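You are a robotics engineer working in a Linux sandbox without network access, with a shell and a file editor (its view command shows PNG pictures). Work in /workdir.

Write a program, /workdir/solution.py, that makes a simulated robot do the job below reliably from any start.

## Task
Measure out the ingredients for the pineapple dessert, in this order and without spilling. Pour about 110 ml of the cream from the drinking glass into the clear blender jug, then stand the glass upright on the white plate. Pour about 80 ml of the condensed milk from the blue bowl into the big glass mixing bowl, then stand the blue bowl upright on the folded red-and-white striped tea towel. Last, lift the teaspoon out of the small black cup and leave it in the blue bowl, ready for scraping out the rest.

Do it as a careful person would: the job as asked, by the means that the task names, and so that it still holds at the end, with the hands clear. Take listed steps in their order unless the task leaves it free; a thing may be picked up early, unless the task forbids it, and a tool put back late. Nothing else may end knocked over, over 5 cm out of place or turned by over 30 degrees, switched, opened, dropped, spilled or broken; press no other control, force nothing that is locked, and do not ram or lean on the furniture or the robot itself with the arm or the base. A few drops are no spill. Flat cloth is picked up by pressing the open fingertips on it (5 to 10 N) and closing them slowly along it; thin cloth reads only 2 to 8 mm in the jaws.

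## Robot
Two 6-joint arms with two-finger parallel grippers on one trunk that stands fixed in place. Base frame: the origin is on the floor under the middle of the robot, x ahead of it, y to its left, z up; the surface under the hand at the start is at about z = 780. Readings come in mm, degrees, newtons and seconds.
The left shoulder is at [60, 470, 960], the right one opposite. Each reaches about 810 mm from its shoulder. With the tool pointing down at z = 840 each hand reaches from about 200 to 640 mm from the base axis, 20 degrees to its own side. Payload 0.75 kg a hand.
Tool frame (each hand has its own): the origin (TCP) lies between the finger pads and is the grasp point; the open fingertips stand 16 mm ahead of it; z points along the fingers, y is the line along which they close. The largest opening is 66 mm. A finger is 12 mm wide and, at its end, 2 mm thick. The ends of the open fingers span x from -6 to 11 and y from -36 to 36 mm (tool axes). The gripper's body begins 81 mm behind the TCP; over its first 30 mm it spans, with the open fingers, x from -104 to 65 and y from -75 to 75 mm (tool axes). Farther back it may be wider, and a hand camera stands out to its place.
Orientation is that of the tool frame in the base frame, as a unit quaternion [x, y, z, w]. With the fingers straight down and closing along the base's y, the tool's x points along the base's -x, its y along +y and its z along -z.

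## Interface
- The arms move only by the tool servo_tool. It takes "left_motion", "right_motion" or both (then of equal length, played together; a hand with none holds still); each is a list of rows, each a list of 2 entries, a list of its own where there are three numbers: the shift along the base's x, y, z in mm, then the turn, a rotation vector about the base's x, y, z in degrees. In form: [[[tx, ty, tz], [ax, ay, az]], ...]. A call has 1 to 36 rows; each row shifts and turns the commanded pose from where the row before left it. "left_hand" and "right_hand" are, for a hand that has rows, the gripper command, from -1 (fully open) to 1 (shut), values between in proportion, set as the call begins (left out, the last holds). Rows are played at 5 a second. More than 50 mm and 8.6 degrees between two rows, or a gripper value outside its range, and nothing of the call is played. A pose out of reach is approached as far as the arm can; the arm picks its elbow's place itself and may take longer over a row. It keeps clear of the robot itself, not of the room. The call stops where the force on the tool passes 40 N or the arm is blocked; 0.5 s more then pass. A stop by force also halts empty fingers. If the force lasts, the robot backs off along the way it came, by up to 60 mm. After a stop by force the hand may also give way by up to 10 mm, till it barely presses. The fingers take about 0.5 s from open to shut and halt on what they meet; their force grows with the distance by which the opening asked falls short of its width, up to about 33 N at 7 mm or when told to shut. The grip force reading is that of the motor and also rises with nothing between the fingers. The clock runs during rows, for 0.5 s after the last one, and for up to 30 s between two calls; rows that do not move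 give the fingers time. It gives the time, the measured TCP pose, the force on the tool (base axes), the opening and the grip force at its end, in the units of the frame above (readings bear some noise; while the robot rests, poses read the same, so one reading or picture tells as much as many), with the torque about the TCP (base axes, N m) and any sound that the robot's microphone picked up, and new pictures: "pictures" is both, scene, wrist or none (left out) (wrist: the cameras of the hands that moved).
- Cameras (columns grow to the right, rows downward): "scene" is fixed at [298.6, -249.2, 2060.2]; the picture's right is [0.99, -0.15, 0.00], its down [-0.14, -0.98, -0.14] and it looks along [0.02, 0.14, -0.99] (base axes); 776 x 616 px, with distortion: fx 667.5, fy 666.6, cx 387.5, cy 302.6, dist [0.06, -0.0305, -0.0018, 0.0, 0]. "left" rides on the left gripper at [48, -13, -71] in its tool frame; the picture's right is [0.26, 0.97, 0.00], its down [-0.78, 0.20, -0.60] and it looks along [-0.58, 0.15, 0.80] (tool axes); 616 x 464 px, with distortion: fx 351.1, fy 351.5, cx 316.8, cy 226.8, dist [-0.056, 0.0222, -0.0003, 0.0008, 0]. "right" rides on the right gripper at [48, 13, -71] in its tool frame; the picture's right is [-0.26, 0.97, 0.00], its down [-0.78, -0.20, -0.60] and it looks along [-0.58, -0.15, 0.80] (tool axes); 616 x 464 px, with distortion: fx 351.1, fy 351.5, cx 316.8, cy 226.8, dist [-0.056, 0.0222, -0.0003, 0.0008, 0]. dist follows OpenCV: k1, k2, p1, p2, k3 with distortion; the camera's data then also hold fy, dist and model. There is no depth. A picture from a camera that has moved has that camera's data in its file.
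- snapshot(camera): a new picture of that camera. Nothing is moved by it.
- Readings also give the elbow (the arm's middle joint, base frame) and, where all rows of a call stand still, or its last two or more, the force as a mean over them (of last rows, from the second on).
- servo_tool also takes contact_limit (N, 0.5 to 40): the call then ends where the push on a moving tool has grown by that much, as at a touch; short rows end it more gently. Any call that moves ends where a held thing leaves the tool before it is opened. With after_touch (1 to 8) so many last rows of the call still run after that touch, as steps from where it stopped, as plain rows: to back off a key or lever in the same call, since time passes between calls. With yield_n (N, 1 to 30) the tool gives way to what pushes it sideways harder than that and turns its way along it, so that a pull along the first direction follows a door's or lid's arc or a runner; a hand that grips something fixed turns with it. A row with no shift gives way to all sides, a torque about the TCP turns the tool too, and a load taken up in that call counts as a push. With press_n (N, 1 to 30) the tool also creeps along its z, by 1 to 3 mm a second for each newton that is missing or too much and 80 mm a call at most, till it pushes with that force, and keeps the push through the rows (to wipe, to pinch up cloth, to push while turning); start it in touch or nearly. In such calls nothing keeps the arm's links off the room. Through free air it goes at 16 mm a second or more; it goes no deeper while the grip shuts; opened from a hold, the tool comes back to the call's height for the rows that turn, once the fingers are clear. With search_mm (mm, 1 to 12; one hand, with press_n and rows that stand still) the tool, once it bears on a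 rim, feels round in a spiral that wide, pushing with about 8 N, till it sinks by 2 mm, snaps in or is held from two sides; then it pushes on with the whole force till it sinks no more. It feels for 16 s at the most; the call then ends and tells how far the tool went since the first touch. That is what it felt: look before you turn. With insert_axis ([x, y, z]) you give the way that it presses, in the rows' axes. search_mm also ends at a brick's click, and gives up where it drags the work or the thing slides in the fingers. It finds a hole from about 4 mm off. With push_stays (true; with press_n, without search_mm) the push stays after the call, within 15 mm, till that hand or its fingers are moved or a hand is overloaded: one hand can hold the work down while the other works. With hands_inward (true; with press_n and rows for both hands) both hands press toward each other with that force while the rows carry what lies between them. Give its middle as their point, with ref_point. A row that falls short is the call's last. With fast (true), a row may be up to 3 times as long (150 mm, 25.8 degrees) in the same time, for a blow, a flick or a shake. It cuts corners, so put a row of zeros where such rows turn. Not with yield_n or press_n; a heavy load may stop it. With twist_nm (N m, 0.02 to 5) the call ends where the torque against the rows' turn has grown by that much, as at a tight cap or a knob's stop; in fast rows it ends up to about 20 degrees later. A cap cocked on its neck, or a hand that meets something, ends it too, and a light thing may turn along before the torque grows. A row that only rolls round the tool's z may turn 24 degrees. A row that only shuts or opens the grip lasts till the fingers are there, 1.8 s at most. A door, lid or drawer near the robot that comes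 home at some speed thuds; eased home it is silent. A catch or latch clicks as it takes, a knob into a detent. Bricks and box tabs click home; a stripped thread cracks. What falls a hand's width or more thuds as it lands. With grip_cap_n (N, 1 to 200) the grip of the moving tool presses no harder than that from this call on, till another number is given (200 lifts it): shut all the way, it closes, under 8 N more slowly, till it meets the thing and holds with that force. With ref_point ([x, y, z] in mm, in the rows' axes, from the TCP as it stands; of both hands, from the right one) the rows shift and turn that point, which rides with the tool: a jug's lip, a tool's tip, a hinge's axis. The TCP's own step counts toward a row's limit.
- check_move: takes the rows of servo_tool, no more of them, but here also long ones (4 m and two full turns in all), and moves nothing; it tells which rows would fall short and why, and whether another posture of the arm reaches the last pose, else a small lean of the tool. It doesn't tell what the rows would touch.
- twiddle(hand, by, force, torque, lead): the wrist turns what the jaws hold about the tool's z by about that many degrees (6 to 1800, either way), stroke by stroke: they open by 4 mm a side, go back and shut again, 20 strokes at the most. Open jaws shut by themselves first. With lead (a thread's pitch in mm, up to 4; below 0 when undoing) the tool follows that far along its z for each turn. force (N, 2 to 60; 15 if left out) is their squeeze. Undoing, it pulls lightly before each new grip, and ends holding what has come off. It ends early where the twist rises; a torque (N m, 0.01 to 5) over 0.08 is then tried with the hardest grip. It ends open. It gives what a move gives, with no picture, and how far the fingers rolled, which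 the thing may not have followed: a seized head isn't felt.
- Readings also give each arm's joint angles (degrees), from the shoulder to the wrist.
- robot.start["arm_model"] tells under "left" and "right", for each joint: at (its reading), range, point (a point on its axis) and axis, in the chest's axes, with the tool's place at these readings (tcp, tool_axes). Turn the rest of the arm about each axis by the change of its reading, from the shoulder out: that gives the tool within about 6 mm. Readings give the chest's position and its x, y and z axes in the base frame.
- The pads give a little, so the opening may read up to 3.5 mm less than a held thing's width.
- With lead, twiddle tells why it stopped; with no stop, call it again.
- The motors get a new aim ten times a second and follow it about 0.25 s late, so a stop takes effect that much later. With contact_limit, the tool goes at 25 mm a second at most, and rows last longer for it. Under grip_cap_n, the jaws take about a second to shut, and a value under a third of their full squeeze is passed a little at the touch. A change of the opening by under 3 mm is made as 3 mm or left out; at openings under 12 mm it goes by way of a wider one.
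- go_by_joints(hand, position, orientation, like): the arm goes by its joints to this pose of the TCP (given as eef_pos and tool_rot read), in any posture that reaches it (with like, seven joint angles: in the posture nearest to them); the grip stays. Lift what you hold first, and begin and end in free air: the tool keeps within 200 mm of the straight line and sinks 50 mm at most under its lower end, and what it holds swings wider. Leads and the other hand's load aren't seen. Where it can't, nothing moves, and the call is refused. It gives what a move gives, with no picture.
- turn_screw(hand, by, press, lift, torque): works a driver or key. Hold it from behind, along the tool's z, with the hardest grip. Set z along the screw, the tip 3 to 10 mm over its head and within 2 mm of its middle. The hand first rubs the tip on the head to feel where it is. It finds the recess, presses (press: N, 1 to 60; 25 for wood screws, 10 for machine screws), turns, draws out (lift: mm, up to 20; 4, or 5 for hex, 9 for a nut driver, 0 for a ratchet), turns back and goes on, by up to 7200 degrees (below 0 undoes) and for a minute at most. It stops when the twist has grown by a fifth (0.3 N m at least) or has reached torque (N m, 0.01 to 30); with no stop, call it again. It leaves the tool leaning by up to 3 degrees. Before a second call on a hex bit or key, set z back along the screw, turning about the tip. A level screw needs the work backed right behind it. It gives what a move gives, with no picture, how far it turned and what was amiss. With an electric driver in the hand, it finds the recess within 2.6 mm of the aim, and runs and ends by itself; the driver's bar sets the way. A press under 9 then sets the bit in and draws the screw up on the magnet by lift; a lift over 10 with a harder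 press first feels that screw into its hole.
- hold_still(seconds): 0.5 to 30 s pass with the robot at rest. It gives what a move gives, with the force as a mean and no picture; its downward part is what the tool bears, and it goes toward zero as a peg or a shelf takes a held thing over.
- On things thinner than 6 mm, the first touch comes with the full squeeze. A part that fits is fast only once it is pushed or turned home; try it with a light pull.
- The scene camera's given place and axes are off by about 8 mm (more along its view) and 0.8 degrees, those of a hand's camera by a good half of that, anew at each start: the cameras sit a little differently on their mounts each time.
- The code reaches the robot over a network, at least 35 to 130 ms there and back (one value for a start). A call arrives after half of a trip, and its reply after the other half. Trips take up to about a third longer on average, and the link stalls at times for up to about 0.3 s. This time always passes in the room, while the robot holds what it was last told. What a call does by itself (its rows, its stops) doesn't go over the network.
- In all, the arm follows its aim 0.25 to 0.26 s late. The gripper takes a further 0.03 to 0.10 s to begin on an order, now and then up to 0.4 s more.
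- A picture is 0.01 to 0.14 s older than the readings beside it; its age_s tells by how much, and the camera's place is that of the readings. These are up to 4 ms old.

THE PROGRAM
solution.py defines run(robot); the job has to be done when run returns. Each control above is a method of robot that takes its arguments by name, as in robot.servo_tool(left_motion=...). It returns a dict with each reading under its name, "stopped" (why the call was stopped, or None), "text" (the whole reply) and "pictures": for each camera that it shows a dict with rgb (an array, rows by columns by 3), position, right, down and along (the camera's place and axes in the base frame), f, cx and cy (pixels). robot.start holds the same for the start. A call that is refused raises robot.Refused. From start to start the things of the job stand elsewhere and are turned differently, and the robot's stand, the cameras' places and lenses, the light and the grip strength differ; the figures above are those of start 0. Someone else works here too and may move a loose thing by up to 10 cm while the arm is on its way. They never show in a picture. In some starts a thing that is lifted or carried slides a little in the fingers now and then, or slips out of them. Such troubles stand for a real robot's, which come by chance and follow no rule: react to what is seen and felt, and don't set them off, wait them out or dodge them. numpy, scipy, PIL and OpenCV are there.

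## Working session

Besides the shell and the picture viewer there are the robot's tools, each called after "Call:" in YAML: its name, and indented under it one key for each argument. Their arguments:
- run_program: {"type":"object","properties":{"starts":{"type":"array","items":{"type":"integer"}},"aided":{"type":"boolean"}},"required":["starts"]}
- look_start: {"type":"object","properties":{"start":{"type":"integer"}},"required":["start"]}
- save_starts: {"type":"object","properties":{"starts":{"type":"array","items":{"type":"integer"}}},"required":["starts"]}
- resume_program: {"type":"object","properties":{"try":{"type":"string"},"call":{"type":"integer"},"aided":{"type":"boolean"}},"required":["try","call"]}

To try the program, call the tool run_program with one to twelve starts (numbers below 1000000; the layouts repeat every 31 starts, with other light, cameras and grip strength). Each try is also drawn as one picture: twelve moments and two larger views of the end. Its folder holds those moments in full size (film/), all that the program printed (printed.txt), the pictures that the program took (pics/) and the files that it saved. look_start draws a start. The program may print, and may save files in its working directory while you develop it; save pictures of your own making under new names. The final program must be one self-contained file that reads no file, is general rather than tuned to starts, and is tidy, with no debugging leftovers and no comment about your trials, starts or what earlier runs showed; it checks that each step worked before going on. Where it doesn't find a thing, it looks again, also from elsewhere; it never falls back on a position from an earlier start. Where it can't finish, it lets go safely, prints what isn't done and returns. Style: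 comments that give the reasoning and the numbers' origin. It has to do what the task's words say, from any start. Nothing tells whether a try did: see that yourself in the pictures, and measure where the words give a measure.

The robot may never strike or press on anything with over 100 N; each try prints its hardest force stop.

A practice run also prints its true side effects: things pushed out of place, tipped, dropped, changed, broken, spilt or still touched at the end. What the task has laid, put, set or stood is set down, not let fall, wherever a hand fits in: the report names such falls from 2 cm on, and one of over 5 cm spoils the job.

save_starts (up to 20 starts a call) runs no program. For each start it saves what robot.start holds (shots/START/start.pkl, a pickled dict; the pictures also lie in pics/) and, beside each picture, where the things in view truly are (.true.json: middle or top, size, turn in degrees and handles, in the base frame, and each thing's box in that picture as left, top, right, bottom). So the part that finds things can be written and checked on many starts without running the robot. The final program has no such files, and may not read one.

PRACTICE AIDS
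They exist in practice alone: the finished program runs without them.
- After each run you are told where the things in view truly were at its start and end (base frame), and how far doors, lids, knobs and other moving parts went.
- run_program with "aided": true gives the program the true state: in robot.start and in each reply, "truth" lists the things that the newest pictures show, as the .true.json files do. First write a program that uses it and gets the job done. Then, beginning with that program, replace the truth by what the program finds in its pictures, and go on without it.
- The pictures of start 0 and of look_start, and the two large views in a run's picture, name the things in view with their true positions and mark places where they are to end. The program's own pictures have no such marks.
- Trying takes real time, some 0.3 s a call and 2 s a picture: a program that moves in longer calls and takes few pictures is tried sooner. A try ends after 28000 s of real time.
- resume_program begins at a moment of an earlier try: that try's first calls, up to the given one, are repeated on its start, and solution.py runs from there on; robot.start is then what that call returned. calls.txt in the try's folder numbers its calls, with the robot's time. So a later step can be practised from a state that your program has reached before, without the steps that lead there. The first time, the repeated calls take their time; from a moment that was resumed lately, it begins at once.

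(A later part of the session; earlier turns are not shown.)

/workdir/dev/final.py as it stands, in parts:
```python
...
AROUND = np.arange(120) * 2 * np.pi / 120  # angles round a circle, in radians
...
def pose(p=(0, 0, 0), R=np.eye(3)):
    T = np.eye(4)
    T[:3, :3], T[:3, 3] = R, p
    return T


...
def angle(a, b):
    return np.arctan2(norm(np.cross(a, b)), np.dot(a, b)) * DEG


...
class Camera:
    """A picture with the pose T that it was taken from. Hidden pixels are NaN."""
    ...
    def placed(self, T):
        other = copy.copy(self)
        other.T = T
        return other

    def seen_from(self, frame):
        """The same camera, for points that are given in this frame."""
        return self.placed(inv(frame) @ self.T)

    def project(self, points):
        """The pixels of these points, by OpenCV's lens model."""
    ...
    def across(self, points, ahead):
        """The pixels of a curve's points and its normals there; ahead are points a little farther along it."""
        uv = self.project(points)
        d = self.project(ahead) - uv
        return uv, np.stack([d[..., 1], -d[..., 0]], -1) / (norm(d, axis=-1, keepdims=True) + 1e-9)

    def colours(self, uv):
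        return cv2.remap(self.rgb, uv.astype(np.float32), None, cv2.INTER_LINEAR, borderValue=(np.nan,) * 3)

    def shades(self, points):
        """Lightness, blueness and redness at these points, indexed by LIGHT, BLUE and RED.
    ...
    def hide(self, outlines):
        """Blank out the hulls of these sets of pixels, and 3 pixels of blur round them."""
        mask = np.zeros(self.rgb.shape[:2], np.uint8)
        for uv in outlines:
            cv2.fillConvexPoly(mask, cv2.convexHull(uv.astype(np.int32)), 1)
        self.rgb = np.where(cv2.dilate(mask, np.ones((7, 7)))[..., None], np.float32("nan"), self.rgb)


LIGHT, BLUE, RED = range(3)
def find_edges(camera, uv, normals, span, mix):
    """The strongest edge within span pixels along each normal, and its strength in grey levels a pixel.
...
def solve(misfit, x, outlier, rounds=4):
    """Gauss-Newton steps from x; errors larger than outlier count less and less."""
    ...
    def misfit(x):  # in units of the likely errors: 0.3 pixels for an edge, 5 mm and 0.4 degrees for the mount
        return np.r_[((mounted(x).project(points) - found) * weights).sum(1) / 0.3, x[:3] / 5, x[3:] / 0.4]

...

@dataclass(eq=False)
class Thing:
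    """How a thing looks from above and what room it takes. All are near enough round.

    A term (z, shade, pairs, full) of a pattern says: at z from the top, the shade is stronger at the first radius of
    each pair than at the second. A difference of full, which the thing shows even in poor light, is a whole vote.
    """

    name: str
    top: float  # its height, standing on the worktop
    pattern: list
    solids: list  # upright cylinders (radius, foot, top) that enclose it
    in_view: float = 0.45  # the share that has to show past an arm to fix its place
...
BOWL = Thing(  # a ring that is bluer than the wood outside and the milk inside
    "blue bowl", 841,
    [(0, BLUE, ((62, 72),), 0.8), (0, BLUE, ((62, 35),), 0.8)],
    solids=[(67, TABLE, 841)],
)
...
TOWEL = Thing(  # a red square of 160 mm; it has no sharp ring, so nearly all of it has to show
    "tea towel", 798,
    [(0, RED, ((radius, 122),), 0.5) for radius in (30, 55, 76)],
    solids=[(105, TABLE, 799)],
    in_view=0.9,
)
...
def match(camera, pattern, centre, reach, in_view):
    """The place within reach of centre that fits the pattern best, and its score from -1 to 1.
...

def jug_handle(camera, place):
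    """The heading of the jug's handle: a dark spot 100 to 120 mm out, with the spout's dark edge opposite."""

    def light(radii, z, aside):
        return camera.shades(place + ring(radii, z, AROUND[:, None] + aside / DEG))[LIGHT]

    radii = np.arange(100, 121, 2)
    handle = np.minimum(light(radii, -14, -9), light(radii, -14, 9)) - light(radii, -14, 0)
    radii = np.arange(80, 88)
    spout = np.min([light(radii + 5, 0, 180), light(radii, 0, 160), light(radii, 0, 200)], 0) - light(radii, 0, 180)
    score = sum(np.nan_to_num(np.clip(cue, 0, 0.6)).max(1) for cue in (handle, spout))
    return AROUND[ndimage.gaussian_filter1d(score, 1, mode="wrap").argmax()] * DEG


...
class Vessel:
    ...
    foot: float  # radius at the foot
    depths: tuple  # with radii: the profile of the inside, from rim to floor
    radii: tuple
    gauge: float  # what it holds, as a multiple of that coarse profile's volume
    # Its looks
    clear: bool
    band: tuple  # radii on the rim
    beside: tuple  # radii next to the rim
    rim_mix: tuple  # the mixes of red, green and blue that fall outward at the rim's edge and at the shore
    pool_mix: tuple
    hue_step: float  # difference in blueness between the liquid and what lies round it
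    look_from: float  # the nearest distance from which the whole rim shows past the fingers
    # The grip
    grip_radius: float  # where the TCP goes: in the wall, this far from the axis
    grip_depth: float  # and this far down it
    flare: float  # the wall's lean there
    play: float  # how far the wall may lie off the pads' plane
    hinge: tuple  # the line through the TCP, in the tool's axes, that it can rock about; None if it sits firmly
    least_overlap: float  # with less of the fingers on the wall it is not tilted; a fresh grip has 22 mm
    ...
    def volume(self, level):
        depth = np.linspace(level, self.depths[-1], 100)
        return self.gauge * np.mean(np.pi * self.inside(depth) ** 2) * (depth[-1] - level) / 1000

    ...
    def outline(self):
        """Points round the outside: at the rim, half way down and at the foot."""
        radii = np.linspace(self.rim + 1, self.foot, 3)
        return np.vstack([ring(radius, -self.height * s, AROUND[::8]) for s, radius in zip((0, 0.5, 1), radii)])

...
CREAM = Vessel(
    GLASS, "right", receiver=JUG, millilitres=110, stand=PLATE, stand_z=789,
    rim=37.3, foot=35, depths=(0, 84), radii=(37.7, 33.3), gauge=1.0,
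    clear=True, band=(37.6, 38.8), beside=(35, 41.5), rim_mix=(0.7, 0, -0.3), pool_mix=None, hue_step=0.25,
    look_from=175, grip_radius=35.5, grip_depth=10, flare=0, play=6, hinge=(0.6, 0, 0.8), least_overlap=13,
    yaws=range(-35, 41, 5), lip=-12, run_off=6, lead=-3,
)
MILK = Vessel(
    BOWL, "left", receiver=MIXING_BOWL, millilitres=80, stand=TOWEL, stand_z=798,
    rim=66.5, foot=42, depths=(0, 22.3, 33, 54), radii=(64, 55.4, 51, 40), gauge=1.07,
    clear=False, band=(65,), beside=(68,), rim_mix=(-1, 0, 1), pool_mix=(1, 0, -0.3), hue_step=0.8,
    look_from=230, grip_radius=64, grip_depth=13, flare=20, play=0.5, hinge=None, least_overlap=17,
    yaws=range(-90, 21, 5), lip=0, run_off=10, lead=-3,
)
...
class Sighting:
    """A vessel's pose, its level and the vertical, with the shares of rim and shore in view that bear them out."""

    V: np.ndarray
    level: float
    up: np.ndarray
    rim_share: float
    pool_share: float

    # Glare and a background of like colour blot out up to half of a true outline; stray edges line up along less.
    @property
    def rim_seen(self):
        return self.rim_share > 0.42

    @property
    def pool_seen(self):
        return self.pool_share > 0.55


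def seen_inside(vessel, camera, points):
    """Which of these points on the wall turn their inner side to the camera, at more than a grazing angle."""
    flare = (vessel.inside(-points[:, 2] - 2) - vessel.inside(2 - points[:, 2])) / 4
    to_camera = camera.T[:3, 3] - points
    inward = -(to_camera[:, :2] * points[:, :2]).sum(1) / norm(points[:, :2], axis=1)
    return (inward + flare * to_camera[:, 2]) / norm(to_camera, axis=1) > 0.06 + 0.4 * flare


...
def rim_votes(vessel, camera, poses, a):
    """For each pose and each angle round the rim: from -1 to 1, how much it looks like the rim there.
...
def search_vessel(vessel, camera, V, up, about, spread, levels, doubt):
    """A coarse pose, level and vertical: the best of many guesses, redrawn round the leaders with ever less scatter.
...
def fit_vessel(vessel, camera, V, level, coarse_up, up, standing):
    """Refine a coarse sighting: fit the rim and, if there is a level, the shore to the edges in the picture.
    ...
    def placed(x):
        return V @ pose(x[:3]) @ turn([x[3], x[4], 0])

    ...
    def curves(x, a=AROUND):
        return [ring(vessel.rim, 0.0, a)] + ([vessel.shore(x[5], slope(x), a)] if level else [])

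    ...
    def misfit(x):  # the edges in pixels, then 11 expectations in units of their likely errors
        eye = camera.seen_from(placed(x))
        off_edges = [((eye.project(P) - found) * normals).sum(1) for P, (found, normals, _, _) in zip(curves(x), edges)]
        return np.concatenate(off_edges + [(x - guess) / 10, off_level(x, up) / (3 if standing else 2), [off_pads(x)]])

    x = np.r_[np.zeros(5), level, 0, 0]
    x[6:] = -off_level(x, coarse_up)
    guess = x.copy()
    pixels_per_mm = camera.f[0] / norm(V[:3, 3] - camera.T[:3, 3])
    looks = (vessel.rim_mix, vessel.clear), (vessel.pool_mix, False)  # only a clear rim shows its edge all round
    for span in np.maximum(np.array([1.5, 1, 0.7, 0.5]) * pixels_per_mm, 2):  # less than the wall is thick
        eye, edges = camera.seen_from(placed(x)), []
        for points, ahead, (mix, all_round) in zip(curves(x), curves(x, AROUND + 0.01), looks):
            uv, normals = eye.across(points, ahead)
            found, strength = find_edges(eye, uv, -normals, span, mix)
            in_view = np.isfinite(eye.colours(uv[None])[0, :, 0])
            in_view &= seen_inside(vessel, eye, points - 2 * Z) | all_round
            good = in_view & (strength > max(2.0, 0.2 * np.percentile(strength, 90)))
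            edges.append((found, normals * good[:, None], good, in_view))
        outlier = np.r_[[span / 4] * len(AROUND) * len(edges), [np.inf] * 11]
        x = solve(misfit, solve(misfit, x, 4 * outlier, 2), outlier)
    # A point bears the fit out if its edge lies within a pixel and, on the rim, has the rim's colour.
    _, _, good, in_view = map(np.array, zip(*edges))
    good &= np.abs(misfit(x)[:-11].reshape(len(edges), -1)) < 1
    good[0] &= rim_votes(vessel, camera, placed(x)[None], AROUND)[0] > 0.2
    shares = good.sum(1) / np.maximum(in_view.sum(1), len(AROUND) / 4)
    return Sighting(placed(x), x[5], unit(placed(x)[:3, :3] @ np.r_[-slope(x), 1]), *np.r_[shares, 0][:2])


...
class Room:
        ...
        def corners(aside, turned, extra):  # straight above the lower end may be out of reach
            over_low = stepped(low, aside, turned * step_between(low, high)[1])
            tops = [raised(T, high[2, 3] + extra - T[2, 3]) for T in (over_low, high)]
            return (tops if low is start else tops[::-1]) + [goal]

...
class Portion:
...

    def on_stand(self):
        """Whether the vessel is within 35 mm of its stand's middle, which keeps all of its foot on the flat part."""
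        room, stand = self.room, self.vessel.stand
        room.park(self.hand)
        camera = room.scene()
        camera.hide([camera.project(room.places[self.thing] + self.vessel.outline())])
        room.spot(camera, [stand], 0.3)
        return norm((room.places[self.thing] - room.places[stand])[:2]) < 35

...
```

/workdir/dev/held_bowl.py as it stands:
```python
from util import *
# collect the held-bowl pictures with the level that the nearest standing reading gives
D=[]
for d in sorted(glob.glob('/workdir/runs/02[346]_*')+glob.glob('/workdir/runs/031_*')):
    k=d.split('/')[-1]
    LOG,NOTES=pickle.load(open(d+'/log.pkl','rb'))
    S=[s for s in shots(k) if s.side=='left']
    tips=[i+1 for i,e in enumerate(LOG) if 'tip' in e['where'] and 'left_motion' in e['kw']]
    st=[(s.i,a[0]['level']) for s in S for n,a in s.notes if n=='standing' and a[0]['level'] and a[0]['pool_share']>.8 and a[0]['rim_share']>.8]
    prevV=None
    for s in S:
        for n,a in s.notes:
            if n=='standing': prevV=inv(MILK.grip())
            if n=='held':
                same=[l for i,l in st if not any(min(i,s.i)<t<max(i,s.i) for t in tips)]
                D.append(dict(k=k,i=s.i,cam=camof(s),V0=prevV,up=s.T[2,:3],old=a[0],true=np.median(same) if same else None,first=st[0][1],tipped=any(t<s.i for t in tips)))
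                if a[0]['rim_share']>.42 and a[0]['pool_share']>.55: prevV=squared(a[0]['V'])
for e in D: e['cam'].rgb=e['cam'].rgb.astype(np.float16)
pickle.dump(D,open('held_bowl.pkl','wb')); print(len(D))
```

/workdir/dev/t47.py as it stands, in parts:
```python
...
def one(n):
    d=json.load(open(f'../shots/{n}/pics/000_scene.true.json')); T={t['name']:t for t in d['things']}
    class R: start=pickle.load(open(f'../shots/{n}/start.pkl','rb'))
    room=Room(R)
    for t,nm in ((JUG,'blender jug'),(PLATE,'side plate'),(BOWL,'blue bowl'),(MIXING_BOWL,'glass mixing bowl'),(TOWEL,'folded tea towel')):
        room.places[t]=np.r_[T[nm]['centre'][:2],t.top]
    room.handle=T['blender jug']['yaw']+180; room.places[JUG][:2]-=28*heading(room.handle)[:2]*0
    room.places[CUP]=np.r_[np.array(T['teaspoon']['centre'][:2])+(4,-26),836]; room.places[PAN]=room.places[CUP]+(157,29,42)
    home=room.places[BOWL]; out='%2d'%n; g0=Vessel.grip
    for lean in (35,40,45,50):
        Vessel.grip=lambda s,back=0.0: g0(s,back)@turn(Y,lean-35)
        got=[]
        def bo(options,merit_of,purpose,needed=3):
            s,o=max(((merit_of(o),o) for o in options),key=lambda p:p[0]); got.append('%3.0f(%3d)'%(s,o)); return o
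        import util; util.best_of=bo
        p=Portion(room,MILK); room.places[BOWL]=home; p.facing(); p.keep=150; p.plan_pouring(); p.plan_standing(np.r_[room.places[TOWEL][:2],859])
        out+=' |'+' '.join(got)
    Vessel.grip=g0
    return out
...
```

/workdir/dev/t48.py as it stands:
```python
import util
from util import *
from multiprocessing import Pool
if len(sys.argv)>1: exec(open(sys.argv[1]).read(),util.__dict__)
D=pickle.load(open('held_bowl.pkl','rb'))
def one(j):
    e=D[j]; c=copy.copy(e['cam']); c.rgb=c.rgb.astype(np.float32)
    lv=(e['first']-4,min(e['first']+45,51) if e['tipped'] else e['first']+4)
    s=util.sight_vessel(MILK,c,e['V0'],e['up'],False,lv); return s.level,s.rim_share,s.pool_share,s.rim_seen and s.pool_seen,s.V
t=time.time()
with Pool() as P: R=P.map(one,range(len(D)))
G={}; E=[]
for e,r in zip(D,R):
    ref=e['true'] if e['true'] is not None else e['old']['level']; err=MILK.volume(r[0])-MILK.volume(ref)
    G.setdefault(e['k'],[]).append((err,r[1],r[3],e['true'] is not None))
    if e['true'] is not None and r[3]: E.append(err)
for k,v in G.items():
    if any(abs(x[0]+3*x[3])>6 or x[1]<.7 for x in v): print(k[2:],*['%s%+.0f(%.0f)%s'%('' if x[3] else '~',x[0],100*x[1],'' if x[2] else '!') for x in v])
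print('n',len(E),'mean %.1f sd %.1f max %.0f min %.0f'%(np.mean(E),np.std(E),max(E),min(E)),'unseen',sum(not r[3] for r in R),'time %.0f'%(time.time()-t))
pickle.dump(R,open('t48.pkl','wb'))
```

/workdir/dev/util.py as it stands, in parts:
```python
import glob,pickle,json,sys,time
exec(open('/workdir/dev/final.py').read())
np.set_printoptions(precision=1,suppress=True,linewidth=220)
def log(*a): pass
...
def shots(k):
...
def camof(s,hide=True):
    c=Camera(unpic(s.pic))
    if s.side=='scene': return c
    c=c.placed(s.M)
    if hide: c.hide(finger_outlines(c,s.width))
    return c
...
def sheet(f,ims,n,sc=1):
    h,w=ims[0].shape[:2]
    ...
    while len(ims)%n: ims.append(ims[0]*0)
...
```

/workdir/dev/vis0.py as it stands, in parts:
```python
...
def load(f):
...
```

```bash
cd /workdir/dev; cp final.py old/final_v3.py; cat > e1.py <<'E'
s=open('final.py').read()
def rep(a,b):
    global s
    assert s.count(a)==1,(a,s.count(a)); s=s.replace(a,b)
rep('''@dataclass
class Vessel:
''','''@dataclass
class Edge:
    """How a vessel's rim, or the shore of the liquid in it, shows in a picture."""

    mix: tuple  # the mix of red, green and blue that falls outward across it
    facing: float  # it shows where the wall's inside faces the camera by this cosine at least
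    reach: float  # how far to either side it is looked for: less than the distance to any edge like it


@dataclass
class Vessel:
''')
rep('''    rim_mix: tuple  # the mixes of red, green and blue that fall outward at the rim's edge and at the shore
    pool_mix: tuple
''','''    edges: tuple  # the rim's and the shore's
''')
rep('''    clear=True, band=(37.6, 38.8), beside=(35, 41.5), rim_mix=(0.7, 0, -0.3), pool_mix=None, hue_step=0.25,
    look_from=175, grip_radius=35.5, grip_depth=10, flare=0, play=6, hinge=(0.6, 0, 0.8), least_overlap=13,
''','''    clear=True, band=(37.6, 38.8), beside=(35, 41.5), edges=(Edge((0.7, 0, -0.3), -1, 1.5), Edge(None, 0.08, 1.5)),
    hue_step=0.25, look_from=175,
    grip_radius=35.5, grip_depth=10, flare=0, play=6, hinge=(0.6, 0, 0.8), least_overlap=13,
''')
rep('''    clear=False, band=(65,), beside=(68,), rim_mix=(-1, 0, 1), pool_mix=(1, 0, -0.3), hue_step=0.8,
    look_from=230, grip_radius=64, grip_depth=13, flare=20, play=0.5, hinge=None, least_overlap=17,
''','''    clear=False, band=(65,), beside=(68,), edges=(Edge((-1, 0, 1), -0.02, 4), Edge((1, 0, -0.3), 0.22, 1.5)),
    hue_step=0.8, look_from=230,
    grip_radius=64, grip_depth=13, flare=20, play=0.5, hinge=None, least_overlap=17,
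''')
rep('''def seen_inside(vessel, camera, points):
    """Which of these points on the wall turn their inner side to the camera, at more than a grazing angle."""
''','''def facing_share(vessel, camera, points):
    """How squarely the wall's inner side faces the camera at these points, as a cosine."""
''')
rep('''    return (inward + flare * to_camera[:, 2]) / norm(to_camera, axis=1) > 0.06 + 0.4 * flare
''','''    return (inward + flare * to_camera[:, 2]) / norm(to_camera, axis=1)
''')
i=s.index("    looks = (vessel.rim_mix"); j=s.index("    return Sighting(placed(x), x[5]")
s=s[:i]+'''    for spans in np.geomspace([edge.reach for edge in vessel.edges], 0.5, 4):  # the search narrows to 0.5 mm
        eye, edges, spans = camera.seen_from(placed(x)), [], np.maximum(spans * pixels_per_mm, 2)
        for points, ahead, edge, span in zip(curves(x), curves(x, AROUND + 0.01), vessel.edges, spans):
            uv, normals = eye.across(points, ahead)
            found, strength = find_edges(eye, uv, -normals, span, edge.mix)
            in_view = np.isfinite(eye.colours(np.stack([uv - 3 * normals, uv + 3 * normals]))).all((0, 2))
            in_view &= facing_share(vessel, eye, points - 2 * Z) > edge.facing
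            good = in_view & (strength > max(2.0, 0.2 * np.percentile(strength, 90)))
            edges.append((found, normals * good[:, None], good, in_view))
        outlier = np.r_[np.repeat(spans[: len(edges)] / 4, len(AROUND)), [np.inf] * 11]
        x = solve(misfit, solve(misfit, x, 4 * outlier, 2), outlier)
    # A point bears the fit out if its edge lies within a pixel and, on the rim, has the rim's colour.
    _, _, good, in_view = map(np.array, zip(*edges))
    good &= np.abs(misfit(x)[:-11].reshape(len(edges), -1)) < 1
    good[0] &= ~(rim_votes(vessel, camera, placed(x)[None], AROUND)[0] < 0.2)
    shares = good.sum(1) / np.maximum(in_view.sum(1), len(AROUND) / 6)  # a shorter arc proves little
'''+s[j:]
s=s.replace('facing_share','inward_cosine')
open('final.py','w').write(s)
E
python3 e1.py; python3 t48.py
cat > t51.py <<'E'
# regression: old vs new sight_vessel on logged sightings
import util
from util import *
from multiprocessing import Pool
import types
old=types.ModuleType('old'); sys.modules['old']=old; exec(open(sys.argv[1]).read(),old.__dict__)
def one(k):
    out=[]
    for s in shots(k):
        if s.side=='scene': continue
        for n,a in s.notes:
            if n in('standing','held'):
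                d=a[0]; c=camof(s); r=[]
                for m in (old,util):
                    v=m.CREAM if s.side=='right' else m.MILK
                    lv=(d['level']-4,d['level']+4) if d['level'] else None
                    st=n=='standing'; V=d['V']@pose((1,-1,1.5))
                    co=m.search_vessel(v,c,V,s.T[2,:3],V if st else np.eye(4),(4,4,6,4,4,0) if st else (8,4,12,5,20,5),lv,0 if st else 4)
                    f=m.fit_vessel(v,c,*co,s.T[2,:3],st); r.append((v.volume(f.level) if lv else 0,f.rim_share,f.pool_share,f.V[:3,3]))
                out.append((k,s.i,s.side,n,r))
    return out
ks=[d.split('/')[-1] for a in sys.argv[2:] for d in sorted(glob.glob('/workdir/runs/'+a))]
with Pool() as P: R=sum(P.map(one,ks),[])
for side in('right','left'):
  for n in('standing','held'):
    L=[r for r in R if r[2]==side and r[3]==n]
    dv=np.array([r[4][1][0]-r[4][0][0] for r in L if r[4][0][0]]); dp=np.array([norm(r[4][1][3]-r[4][0][3]) for r in L])
    print(side,n,len(L),'dvol mean %.2f sd %.2f max %.1f'%(dv.mean(),dv.std(),abs(dv).max()),'dpos max %.1f'%dp.max(),'rim',np.percentile([[x[1]*100 for x in r[4]] for r in L],(0,5,50),axis=0).T.tolist(),'pool',np.percentile([[x[2]*100 for x in r[4]] for r in L if r[4][0][0]],(0,5,50),axis=0).T.round().tolist())
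    for r in L:
        if abs(r[4][1][0]-r[4][0][0])>4 or norm(r[4][1][3]-r[4][0][3])>2: print('   ',r[0],r[1],[np.r_[x[0],100*x[1],100*x[2],x[3]] for x in r[4]])
E
time python3 t51.py old/final_v3.py '031_start8[5-9]' '031_start9*' '031_start10*'
```

```text
3_start44 +2(98) -0(100) -1(100) +8(100) +4(100) -1(98) -1(100) ~+3(100) ~+3(100) +1(100) +5(100)
3_start49 -3(88) -2(100) ~+1(100) ~+1(100) -1(100) +5(100)
4_start64 -2(91) -3(91) ~+6(94) ~+2(91) -1(90) -2(91)
1_start105 -3(93) -1(90) ~-21(97) ~-17(100) +1(97) +3(97)
1_start109 -6(67) -6(65) -7(75) -4(78) -4(77) -4(88) -4(85) -2(87) -2(87) -1(86) -3(83) -3(77) -2(81) -2(86) -3(77) -2(93)
1_start96 -2(97) -2(97) ~+2(100) +2(100) +4(96) +5(97)
n 172 mean -1.6 sd 2.2 max 8 min -7 unseen 0 time 40
right standing 140 dvol mean -0.01 sd 0.07 max 0.5 dpos max 0.0 rim [[78.33333333333333, 84.16666666666667, 90.0], [78.33333333333333, 84.16666666666667, 90.0]] pool [[51.0, 58.0, 86.0], [52.0, 58.0, 86.0]]
right held 122 dvol mean 0.42 sd 3.48 max 33.9 dpos max 3.4 rim [[7.352941176470589, 25.390191897654585, 70.0], [8.47457627118644, 28.71693121693122, 84.48275862068965]] pool [[22.0, 50.0, 75.0], [16.0, 46.0, 78.0]]
    031_start85 91 [array([73.6, 50. , 37.3,  3.9, 35.5,  0.9]), array([107.5,  47.9,  16.3,   3.8,  35.5,   1.3])]
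    031_start85 117 [array([118.2,  31.4,  75.8,   3.2,  34.7,   0.9]), array([126. ,  57.6,  76.9,   4.1,  35.7,   4. ])]
    031_start85 121 [array([22.6, 40.9, 22.2, -2.2, 32.9, 12.8]), array([36.2, 46.2, 39.1,  0.3, 33.3, 10.6])]
    031_start89 42 [array([190.2,  70.3,  55.7,   4. ,  36.2,  -5.5]), array([196.5,  75.8,  52.5,   4.5,  36.5,  -5.9])]
    031_start105 81 [array([60.1, 33.3, 91.4,  3.7, 34.5, -2.4]), array([64.3, 35.7, 92.8,  2.9, 34.1, -1. ])]
left standing 227 dvol mean -0.04 sd 0.06 max 0.2 dpos max 20.4 rim [[8.737864077669903, 27.65060240963858, 100.0], [12.5, 38.33333333333337, 100.0]] pool [[93.0, 95.0, 100.0], [92.0, 95.0, 100.0]]
    031_start105 259 [array([ 0. , 94.3,  0. , 30.9, -2.2, 97.8]), array([  0. ,  79.2,   0. ,  29.7,  -1.5, 100.2])]
    031_start105 261 [array([ 0. , 60. ,  0. , 52.1,  2.8, 80.5]), array([ 0. , 81.1,  0. , 48.3,  0.2, 80.3])]
    031_start109 214 [array([ 0. , 50. ,  0. , -5.9, 59.5,  8.1]), array([ 0. , 97.1,  0. , -3.7, 59.2,  6.7])]
    031_start109 322 [array([ 0. , 57.6,  0. , -5.9, 59.6, 11.2]), array([  0. , 100. ,   0. ,  -5.4,  58.4,   6.1])]
    031_start109 339 [array([  0. ,  12.4,   0. , -59.3,   1.6, 253.1]), array([  0. ,  20.8,   0. , -59.4,   2.1, 256.9])]
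    031_start109 345 [array([  0. ,  10.9,   0. , -79.9,  31. , 239.7]), array([  0. ,  19.2,   0. , -77.1,  34.6, 237. ])]
    031_start109 351 [array([  0. ,  18.1,   0. , -22.9, -10.6, 203.5]), array([  0. ,  19.8,   0. , -24.3, -11.6, 207.3])]
    031_start109 366 [array([  0. ,   9.7,   0. , -78.2,  32.6, 234.2]), array([  0. ,  18.3,   0. , -78.1,  34. , 236.4])]
    031_start109 372 [array([  0. ,  12.9,   0. , -26.3, -10.5, 196.4]), array([  0. ,  20.8,   0. , -23.2,  -9.6, 190.8])]
    031_start109 387 [array([  0. ,   9.8,   0. , -78.9,  27.8, 239.7]), array([  0. ,  19.2,   0. , -77. ,  31. , 240. ])]
    031_start109 393 [array([  0. ,  16.5,   0. , -16.8,  -9.8, 202.4]), array([  0. ,  18.7,   0. , -19.6, -11.7, 209.6])]
    031_start109 402 [array([  0. ,   8.7,   0. , -52.1,   9.1, 210.6]), array([  0. ,  18.3,   0. , -54.6,   9.2, 230.9])]
    031_start109 408 [array([  0. ,  10.8,   0. , -81.3,  24.1, 233.6]), array([  0. ,  17.5,   0. , -78.4,  29.2, 235.4])]
    031_start109 414 [array([  0. ,  12.4,   0. , -27. ,  -9.9, 202. ]), array([  0. ,  18.8,   0. , -24.3,  -9.1, 196.7])]
left held 91 dvol mean -0.63 sd 8.05 max 44.8 dpos max 14.0 rim [[15.555555555555555, 28.333333333333336, 85.41666666666666], [65.21739130434783, 77.67857142857142, 97.22222222222221]] pool [[98.0, 98.0, 100.0], [98.0, 100.0, 100.0]]
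    031_start85 213 [array([186. ,  88.4, 100. ,  -4. ,  59.8,  11.7]), array([187.8,  96.3, 100. ,  -4.3,  58.9,   9.8])]
    031_start85 225 [array([168.5,  90.7, 100. ,  -3.8,  59.9,  11.7]), array([170.5,  98.1, 100. ,  -4.2,  58.9,   9.8])]
    031_start85 238 [array([169.9,  92.7, 100. ,  -3.8,  59.7,  11.4]), array([172.3,  98.1, 100. ,  -4.3,  58.8,   9.6])]
    031_start85 280 [array([169.9,  77.3,  97.9,  -3.6,  60. ,  10.3]), array([172.2,  94.1, 100. ,  -4.2,  58.6,   7.7])]
    031_start85 300 [array([169.8,  87. , 100. ,  -3.9,  59.9,  10.8]), array([172.7,  93. , 100. ,  -4.4,  58.6,   8. ])]
    031_start85 341 [array([169.5,  85.4, 100. ,  -4.4,  59.8,  11.5]), array([171.9,  93.1, 100. ,  -4.9,  58.6,   9.1])]
    031_start85 361 [array([169.4,  85.4, 100. ,  -4.5,  59.8,  11.9]), array([172. ,  93.1, 100. ,  -5. ,  58.5,   9.2])]
    031_start85 402 [array([170.1,  86.7, 100. ,  -3.9,  59.9,  10.2]), array([173.4,  93. , 100. ,  -4.5,  58.4,   7.3])]
    031_start85 422 [array([169. ,  83.7, 100. ,  -4.1,  59.8,  10.5]), array([172. ,  92.9, 100. ,  -4.6,  58.4,   7.7])]
    031_start85 464 [array([168.9,  85.1, 100. ,  -4. ,  59.9,  11.3]), array([171.6,  94.7, 100. ,  -4.6,  58.4,   8.5])]
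    031_start85 484 [array([169.1,  83.7, 100. ,  -4.2,  59.8,  11.8]), array([171.9,  94.7, 100. ,  -4.7,  58.5,   9.1])]
    031_start85 527 [array([167.9,  75.8, 100. ,  -2.4,  60.3,  10.8]), array([172.2,  90.5, 100. ,  -3.2,  58.7,   7.5])]
    031_start85 547 [array([168.6,  78.4, 100. ,  -2.8,  60.2,  11.1]), array([172.7,  95.6, 100. ,  -3.5,  58.6,   8.1])]
    031_start85 610 [array([169.7,  86.7, 100. ,  -4.6,  59.6,  11.3]), array([172.2,  98.1, 100. ,  -4.9,  58.6,   9.4])]
    031_start90 208 [array([165.9,  70. , 100. ,  -3.3,  60. ,  13.1]), array([170.1,  97.1, 100. ,  -3.8,  59. ,  11. ])]
    031_start94 144 [array([245.3,  98. , 100. ,  -4.1,  60. ,  11.7]), array([247.6, 100. , 100. ,  -4.4,  58.8,   9.5])]
    031_start94 152 [array([244. , 100. , 100. ,  -4.1,  60. ,  11.5]), array([246.6, 100. , 100. ,  -4.4,  58.8,   9.4])]
    031_start94 164 [array([202.3, 100. ,  97.9,  -3.9,  60.1,  11.8]), array([204.6, 100. , 100. ,  -4.2,  58.9,   9.5])]
    031_start94 176 [array([186.9, 100. , 100. ,  -3.8,  60.1,  11.7]), array([189.1, 100. , 100. ,  -4.1,  58.9,   9.5])]
    031_start94 188 [array([175.8, 100. , 100. ,  -3.7,  60.1,  11.8]), array([178.1, 100. , 100. ,  -4. ,  58.9,   9.7])]
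    031_start94 201 [array([178.2, 100. , 100. ,  -3.7,  60. ,  11.5]), array([179.4, 100. , 100. ,  -4.1,  58.7,   9.1])]
    031_start96 229 [array([213.5,  15.6,  98.2,  -6.7,  62.1,  30.3]), array([168.7,  81.5, 100. ,  -3. ,  59.4,  17.1])]
    031_start96 233 [array([165.1,  70. , 100. ,  -3. ,  59.7,  21.5]), array([169.7,  97.1, 100. ,  -3.7,  59.1,  20.1])]
    031_start100 159 [array([244.4, 100. , 100. ,  -3.2,  60.1,  10.7]), array([246.4,  94. , 100. ,  -3.5,  58.9,   8.6])]
    031_start105 143 [array([271.7,  50. , 100. ,  -6.3,  59.7,  11.3]), array([248.5,  92.9, 100. ,  -4.6,  58.9,   8.5])]
    031_start105 156 [array([203.8,  53.3, 100. ,  -6.8,  59.8,  12.1]), array([181.8, 100. , 100. ,  -4.7,  58.9,   9.1])]
    031_start105 168 [array([185.4,  46.7, 100. ,  -6.5,  59.7,  11.4]), array([166.1,  96.6, 100. ,  -4.5,  59. ,   9.2])]
    031_start105 180 [array([180.7,  43.3, 100. ,  -6.4,  59.9,  12.2]), array([161.2, 100. , 100. ,  -4.3,  59. ,   9.2])]
    031_start105 193 [array([178.8,  43.3, 100. ,  -6.4,  60. ,  13.3]), array([163.7,  92.9, 100. ,  -4.4,  58.9,   9.1])]
    031_start109 164 [array([276.1,  23.3, 100. ,  -3.7,  60.1,  14.2]), array([243.3,  65.2, 100. ,  -0.5,  60.7,  12.4])]
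    031_start109 267 [array([225.3,  26.7, 100. ,  -7.1,  58.6,  13.8]), array([202.5,  83.3, 100. ,  -3.8,  59.6,  13.3])]
real	3m15.219s
user	6m2.541s
sys	0m7.484s
```

```bash
cd /workdir/dev; ls *.pkl; sed -e "s/s.side=='left'/s.side=='right'/; s/left_motion/right_motion/; s/MILK/CREAM/; s/held_bowl.pkl/held_glass.pkl/; s/a\[0\]\['pool_share'\]>.8 and a\[0\]\['rim_share'\]>.8/a[0]['pool_share']>.7 and a[0]['rim_share']>.7/" held_bowl.py > held_glass.py; python3 held_glass.py
cat > t52.py <<'E'
import util
from util import *
from multiprocessing import Pool
import types
old=types.ModuleType('old'); sys.modules['old']=old; exec(open('old/final_v3.py').read(),old.__dict__)
D=pickle.load(open('held_glass.pkl','rb'))
def one(j):
    e=D[j]; c=copy.copy(e['cam']); c.rgb=c.rgb.astype(np.float32)
    lv=(e['first']-4,min(e['first']+45,81) if e['tipped'] else e['first']+4)
    co=util.search_vessel(CREAM,c,e['V0'],e['up'],np.eye(4),(8,4,12,5,20,5),lv,4)
    return [(lambda s:(CREAM.volume(s.level),s.rim_share,s.pool_share))(m.fit_vessel(m.CREAM,c,*co,e['up'],False)) for m in (old,util)]
with Pool() as P: R=np.array(P.map(one,range(len(D))))
pickle.dump(R,open('t52.pkl','wb'))
E
time python3 t52.py
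cat > t53.py <<'E'
from util import *
D=pickle.load(open('held_glass.pkl','rb')); R=pickle.load(open('t52.pkl','rb'))
ref=np.array([CREAM.volume(e['true']) if e['true'] is not None else np.nan for e in D])
for m,name in enumerate(('old','new')):
  for thr in (.42,.5,.55):
    ok=(R[:,m,1]>thr)&(R[:,m,2]>.55); err=(R[:,m,0]-ref)[ok&np.isfinite(ref)]
    print(name,thr,'seen',ok.sum(),'of',len(D),'err mean %.1f sd %.1f'%(err.mean(),err.std()),np.sort(err)[[0,1,2,-3,-2,-1]])
for e,r,t in zip(D,R,ref):
    a=(r[0,1]>.42)&(r[0,2]>.55); b=(r[1,1]>.5)&(r[1,2]>.55)
    if a!=b or (a and abs(r[0,0]-r[1,0])>3): print(e['k'],e['i'],'%.0f'%t,r[0]*[1,100,100],r[1]*[1,100,100],a,b)
E
python3 t53.py
```

```text
held_bowl.pkl
reg.pkl
sc1.pkl
spsh.pkl
stages.pkl
t48.pkl
tilted.pkl
347
old 0.42 seen 265 of 347 err mean 1.8 sd 6.1 [-7.9 -7.6 -6.8 16.5 20.7 45.6]
old 0.5 seen 252 of 347 err mean 1.3 sd 4.4 [-7.9 -7.6 -6.8 14.2 16.1 16.5]
old 0.55 seen 245 of 347 err mean 1.3 sd 4.5 [-7.9 -7.6 -6.8 14.2 16.1 16.5]
new 0.42 seen 276 of 347 err mean 2.2 sd 8.5 [-27.   -8.2  -7.6  45.3  45.6  46.4]
new 0.5 seen 267 of 347 err mean 1.1 sd 5.4 [-27.   -8.2  -7.6  15.3  16.1  20.7]
new 0.55 seen 261 of 347 err mean 1.2 sd 4.4 [-8.2 -7.6 -7.  14.4 15.3 16.1]
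023_start40 91 nan [79.7 20.  66.1] [57.5 67.6 66.1] False True
023_start49 64 193 [204.1  30.9  65. ] [187.9  76.2  86.4] False True
023_start49 86 nan [138.1  73.   59.7] [134.4  79.4  64.5] True True
024_start70 122 83 [87.4 89.8 54.8] [87.4 95.7 56.5] False True
024_start73 74 nan [92.7 73.3 67.3] [83.4 95.5 76.9] True True
024_start77 78 nan [69.7 47.2 69.7] [69.6 43.8 68.2] True False
024_start77 103 nan [47.  48.5 71. ] [47.  50.  73.5] True False
024_start81 71 nan [14.8 73.1 59.4] [13.8 77.8 50.9] True False
024_start82 72 nan [175.5  45.7  41.3] [121.6  85.7  98.1] False True
026_start81 38 151 [150.5  90.   52.8] [150.4  92.3  56.1] False True
026_start82 100 65 [110.5  42.5  76.1] [110.4  50.   76.1] True False
031_start85 125 98 [105.5  63.3  66.2] [101.9  95.5  66.2] True True
031_start89 42 173 [184.1  72.2  60.7] [187.7  81.2  57.9] True True
031_start91 115 80 [52.5 30.  62.7] [52.8 55.  64.4] False True
031_start96 83 nan [102.   41.7  72.7] [101.5  51.6  70.4] False True
031_start96 128 nan [120.7  45.5  69.5] [120.7  47.2  70.7] True False
real	1m48.945s
user	3m6.267s
sys	0m17.502s
```

```bash
cd /workdir/dev; diff final.py old/final_v3.py | wc -l; cat > t54.py <<'E'
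from util import *
for side in ('right','left'):
  L=[]
  for d in sorted(glob.glob('/workdir/runs/02[346]_*')+glob.glob('/workdir/runs/031_*')):
    LOG,NOTES=pickle.load(open(d+'/log.pkl','rb'))
    for n in NOTES:
        if n[1]=='standing' and side in LOG[n[0]-1]['reply']['pictures']: L.append((round(n[2][0]['rim_share'],2),d[-11:],n[0],LOG[n[0]-1]['where'][:4]))
  L.sort(); print(side,len(L))
  for l in [l for l in L if .25<l[0]<.68]: print('  ',l)
E
python3 t54.py
```

```text
66
right 414
   (np.float64(0.65), '024_start66', 9, 'look')
left 565
   (np.float64(0.4), '31_start109', 214, 'look')
   (np.float64(0.5), '31_start109', 235, 'look')
   (np.float64(0.57), '31_start105', 130, 'look')
   (np.float64(0.6), '31_start105', 261, 'look')
   (np.float64(0.63), '31_start109', 156, 'look')
   (np.float64(0.66), '024_start64', 143, 'look')
   (np.float64(0.67), '31_start109', 322, 'look')
```

```bash
cd /workdir/dev; cat > t55.py <<'E'
from util import *
# scene pictures taken by on_stand for the bowl, as plan views round the towel
ims=[]; D=[]
for d in sorted(glob.glob('/workdir/runs/02[346]_*')+glob.glob('/workdir/runs/031_*')):
    k=d.split('/')[-1]
    S=[s for s in shots(k) if s.side=='scene']
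    first=None;n=0
    for s in S:
        tw=[a for nm,a in s.notes if nm=='spot' and a[0]=='tea towel']
        if tw and 'on_stand' not in s.where and tw[0][2]>.5 and n==0: first=tw[0][1]
        if tw and 'on_stand' in s.where and n<1:
            c=camof(s); n+=1
            b,_=match(c,BOWL.pattern,np.r_[first[:2],859],130,.8)
            D.append((k,s.i,first,tw[0][1],tw[0][2],b))
            g=np.mgrid[-150:151,-150:151,:1].transpose(1,2,3,0)[:,:,0]+first
            im=np.nan_to_num(c.colours(c.project(g))).astype(np.uint8)
            cv2.putText(im,'%s %.0f %.2f'%(k[4:],norm(tw[0][1]-first),tw[0][2]),(5,20),0,.6,(0,0,255),2); ims.append(im)
sheet('s.jpg',ims,7,.85); pickle.dump(D,open('t55.pkl','wb'))
E
python3 t55.py
```

```text
(no output)
```

View /workdir/dev/s.jpg

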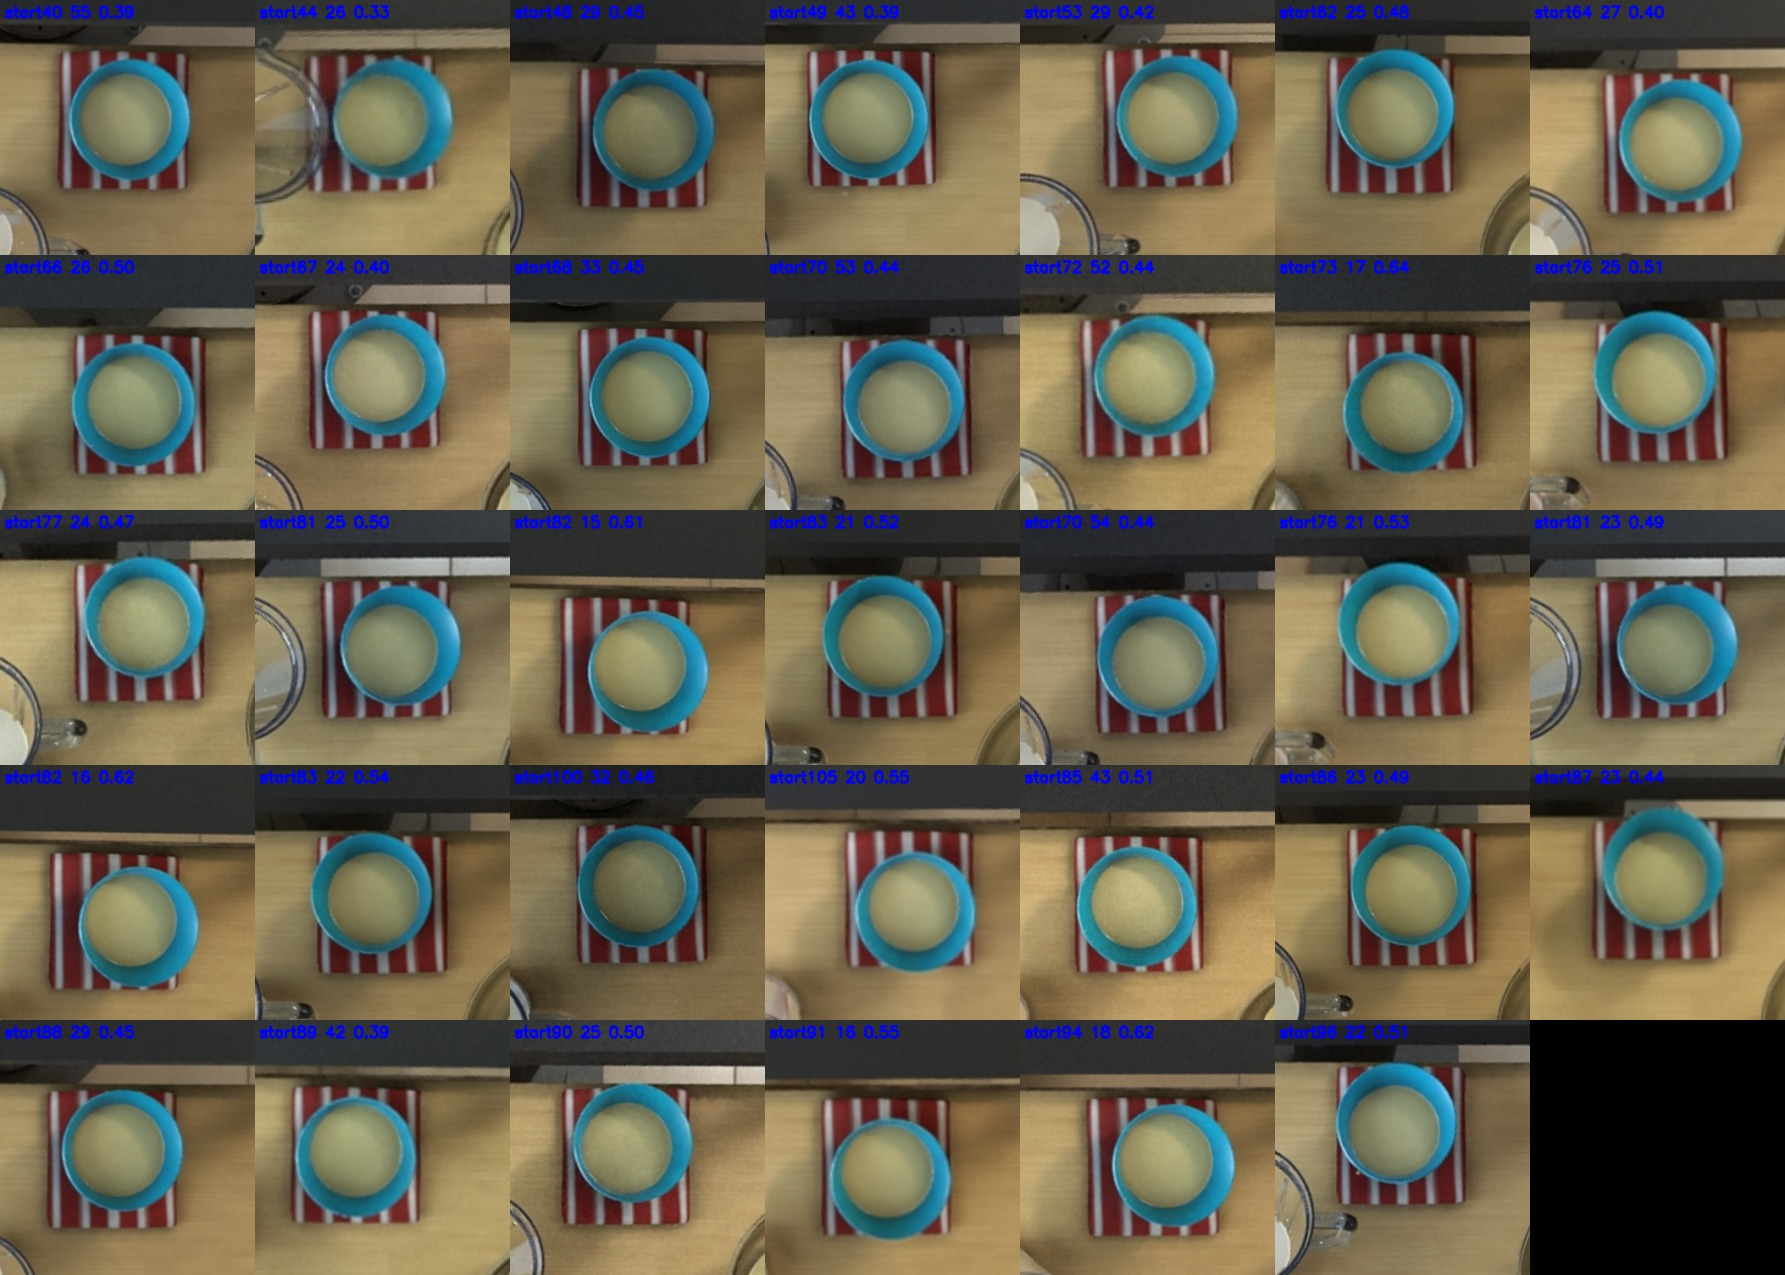

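```bash
cd /workdir/dev; cat > e2.py <<'E'
s=open('final.py').read()
def rep(a,b):
    global s
    assert s.count(a)==1,(a,s.count(a)); s=s.replace(a,b)
rep('''        return self.rim_share > 0.42
''','''        return self.rim_share > 0.55
''')
rep('''    # Glare and a background of like colour blot out up to half of a true outline; stray edges line up along less.
''','''    # Glare and a background of like colour blot out a third of a true outline; stray edges line up along half at most.
''')
rep('''def jug_handle(camera, place):
''','''def covered_towel(camera, near):
    """The towel's place when the bowl hides its pattern: the middle of the smallest circle round its red corners."""
    grid = near + np.moveaxis(np.mgrid[-200:201:2, -200:201:2, :1], 0, -1)[:, :, 0]  # it can have been moved by 10 cm
    red = camera.shades(grid)[RED]
    spots = grid[ndimage.binary_opening(red > np.nanmedian(red) + 0.5, np.ones((2, 2)))]
    middle, radius = cv2.minEnclosingCircle(spots[:, :2].astype(np.float32))
    return np.r_[middle, near[2]], radius, len(spots)


def jug_handle(camera, place):
''')
open('final.py','w').write(s)
E
python3 e2.py; cat > t56.py <<'E'
from util import *
D=pickle.load(open('t55.pkl','rb'))
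for k,i,first,_,_,b in D:
    s=[s for s in shots(k) if s.i==i and s.side=='scene'][0]; c=camof(s)
    c.hide([c.project(b+MILK.outline())])
    p,r,n=covered_towel(c,first); p2,r2,_=covered_towel(c,first+[60,80,0])
    print(k,(b-p)[:2],'r %.0f %.0f'%(r,r2),n,(p2-p)[:2])
out=[]
for i in range(40):
    st=pickle.load(open(f'/workdir/shots/{i}/start.pkl','rb')); c=Camera(st['pictures']['scene'])
    q,sc=match(c,TOWEL.pattern,np.array([460,-60,798.]),(340,580),.8)
    p,r,n=covered_towel(c,q); out.append('%.0f/%.0f/%.0f'%(sc*100,norm(p-q),r))
print(*out)
E
python3 t56.py
```

```text
023_start40 [ 0.  -0.6] r 101 100 550 [0. 1.]
023_start44 [-0.3 -3.5] r 97 97 355 [0. 0.]
023_start48 [-1.7  1.7] r 105 105 646 [0. 0.]
023_start49 [ 0.9 -4.2] r 103 103 555 [0. 0.]
023_start53 [ 1.7 -1.2] r 100 100 495 [0. 0.]
023_start62 [-4.3 -1.7] r 102 102 633 [0. 0.]
024_start64 [ 6.4 -0.2] r 101 100 526 [ 0.6 -2.7]
024_start66 [-4.2 -5.8] r 105 105 680 [-1.  0.]
024_start67 [-5.3 -1.2] r 100 100 570 [0. 0.]
024_start68 [-0.9  0.3] r 104 104 639 [-1. -1.]
024_start70 [ 8.3 -4.9] r 102 102 551 [0.1 0.1]
024_start72 [-10.4  -2.5] r 99 99 535 [ 0.5 -0.3]
024_start73 [-0.  -5.5] r 101 101 767 [0. 0.]
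024_start76 [-5.6 -6.1] r 101 101 813 [0. 0.]
024_start77 [-0.3 -1.9] r 101 101 518 [-0.2  0. ]
024_start81 [ 8.3 -1.3] r 102 102 566 [0. 0.]
024_start82 [-7. 14.] r 100 100 837 [1. 1.]
024_start83 [ -1.5 -12.3] r 102 101 819 [ 0.  -1.9]
026_start70 [ 8.7 -4.7] r 101 101 545 [-0.1  0.2]
026_start76 [-11.1  -9.7] r 102 101 898 [-1. -2.]
026_start81 [5.9 0.9] r 102 102 587 [0. 0.]
026_start82 [-10.2  14.9] r 101 101 911 [0. 0.]
026_start83 [ -2.7 -15.4] r 101 101 783 [0. 0.]
031_start100 [-6.6 -3.5] r 105 105 761 [0. 0.]
031_start105 [ 2.2 -2.2] r 99 99 450 [0. 0.]
031_start85 [-6.4 -1.5] r 103 103 540 [0. 0.]
031_start86 [ 1.2 -0.9] r 103 101 749 [0.5 3.9]
031_start87 [-56.8  -1.1] r 63 63 554 [0. 0.]
031_start88 [-13.1   5.4] r 101 99 631 [-1.2  5. ]
031_start89 [-13.4  -0.5] r 98 98 297 [0. 1.]
031_start90 [-4.6 -3.3] r 101 101 633 [0. 0.]
031_start91 [-4.8 -3.6] r 99 99 469 [0. 0.]
031_start94 [-16.8   3.7] r 101 101 838 [-0.6 -0.9]
031_start96 [  6.3 -10.3] r 103 100 623 [3. 0.]
68/8/101 71/6/101 68/3/103 67/8/101 69/7/101 66/3/103 67/4/98 66/3/99 70/7/104 69/6/102 69/6/103 68/6/101 71/3/103 69/1/103 71/6/102 67/5/99 66/7/103 68/1/102 68/6/101 69/5/100 67/5/99 69/5/102 70/1/103 70/8/105 72/6/105 68/6/100 68/3/99 68/6/98 69/3/101 70/4/101 67/9/99 71/7/102 69/2/103 71/5/106 67/8/100 71/2/104 71/4/105 69/2/103 70/3/104 71/6/102
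```

```bash
cd /workdir/dev; python3 -c "
import cv2,numpy as np
g=np.zeros((5,5,3)); print(cv2.__version__, cv2.minEnclosingCircle(g[np.zeros((5,5),bool)][:,:2].astype(np.float32)))"
sed -i '/c.hide/d' t56.py; python3 t56.py | head -34 | awk '{print}' | tr '\n' ';' | cut -c1-2500
```

```text
4.12.0 ((0.0, 0.0), 0.0)
023_start40 [ 1.  -4.3] r 104 100 746 [ 1.  -2.6];023_start44 [-0.3 -3.5] r 97 97 664 [0. 0.];023_start48 [-1.7  1.7] r 105 105 868 [0. 0.];023_start49 [ 0.9 -4.2] r 103 103 867 [0. 0.];023_start53 [ 1.7 -1.2] r 100 100 795 [0. 0.];023_start62 [-4.3 -1.7] r 102 102 829 [0. 0.];024_start64 [8.2 1.2] r 102 101 757 [1.9 1.4];024_start66 [-4.2 -5.8] r 105 105 860 [0. 0.];024_start67 [-5.3 -1.2] r 100 100 821 [0. 0.];024_start68 [-0.9  0.3] r 104 104 899 [0. 0.];024_start70 [ 8.1 -4.9] r 102 102 886 [-0.3  0. ];024_start72 [-8.4 -2.7] r 101 99 728 [1.5 0.5];024_start73 [-0.  -5.5] r 101 101 945 [0. 0.];024_start76 [-2.9 -3.7] r 102 101 991 [ 0.  -0.7];024_start77 [-0.3 -1.9] r 101 101 761 [-0.2  0. ];024_start81 [ 8.3 -1.3] r 102 102 921 [0. 0.];024_start82 [-11.8   9.5] r 101 100 1116 [0.2 0.8];024_start83 [ -1.5 -12.3] r 102 101 1004 [ 0.  -1.9];026_start70 [ 8.  -5.8] r 102 101 901 [-0.9 -0.8];026_start76 [-11.1  -8.7] r 102 101 1049 [-1.  0.];026_start81 [6.7 0.3] r 102 102 984 [ 0.8 -0.6];026_start82 [-12.2  13.9] r 103 103 1162 [0. 0.];026_start83 [ 2.6 -8.9] r 102 101 1003 [2.5 3.2];031_start100 [-6.6 -3.5] r 105 105 957 [0. 0.];031_start105 [ 2.2 -2.2] r 99 99 673 [0. 0.];031_start85 [-6.4 -1.5] r 103 103 835 [0. 0.];031_start86 [ 1.2 -0.9] r 103 101 954 [0.5 3.9];031_start87 [ 0.2 -1.1] r 99 99 759 [0. 0.];031_start88 [-12.9   5.4] r 101 99 799 [-1.  5.];031_start89 [-13.4  -0.5] r 98 98 556 [0. 0.];031_start90 [-4.4 -3.3] r 101 101 859 [ 0.2 -0. ];031_start91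 [-5.3 -2.9] r 99 99 691 [-0.5  0.7];031_start94 [-16.8   3.7] r 101 101 1048 [-0.6 -0.9];031_start96 [  6.3 -10.3] r 103 100 874 [3. 0.];
```

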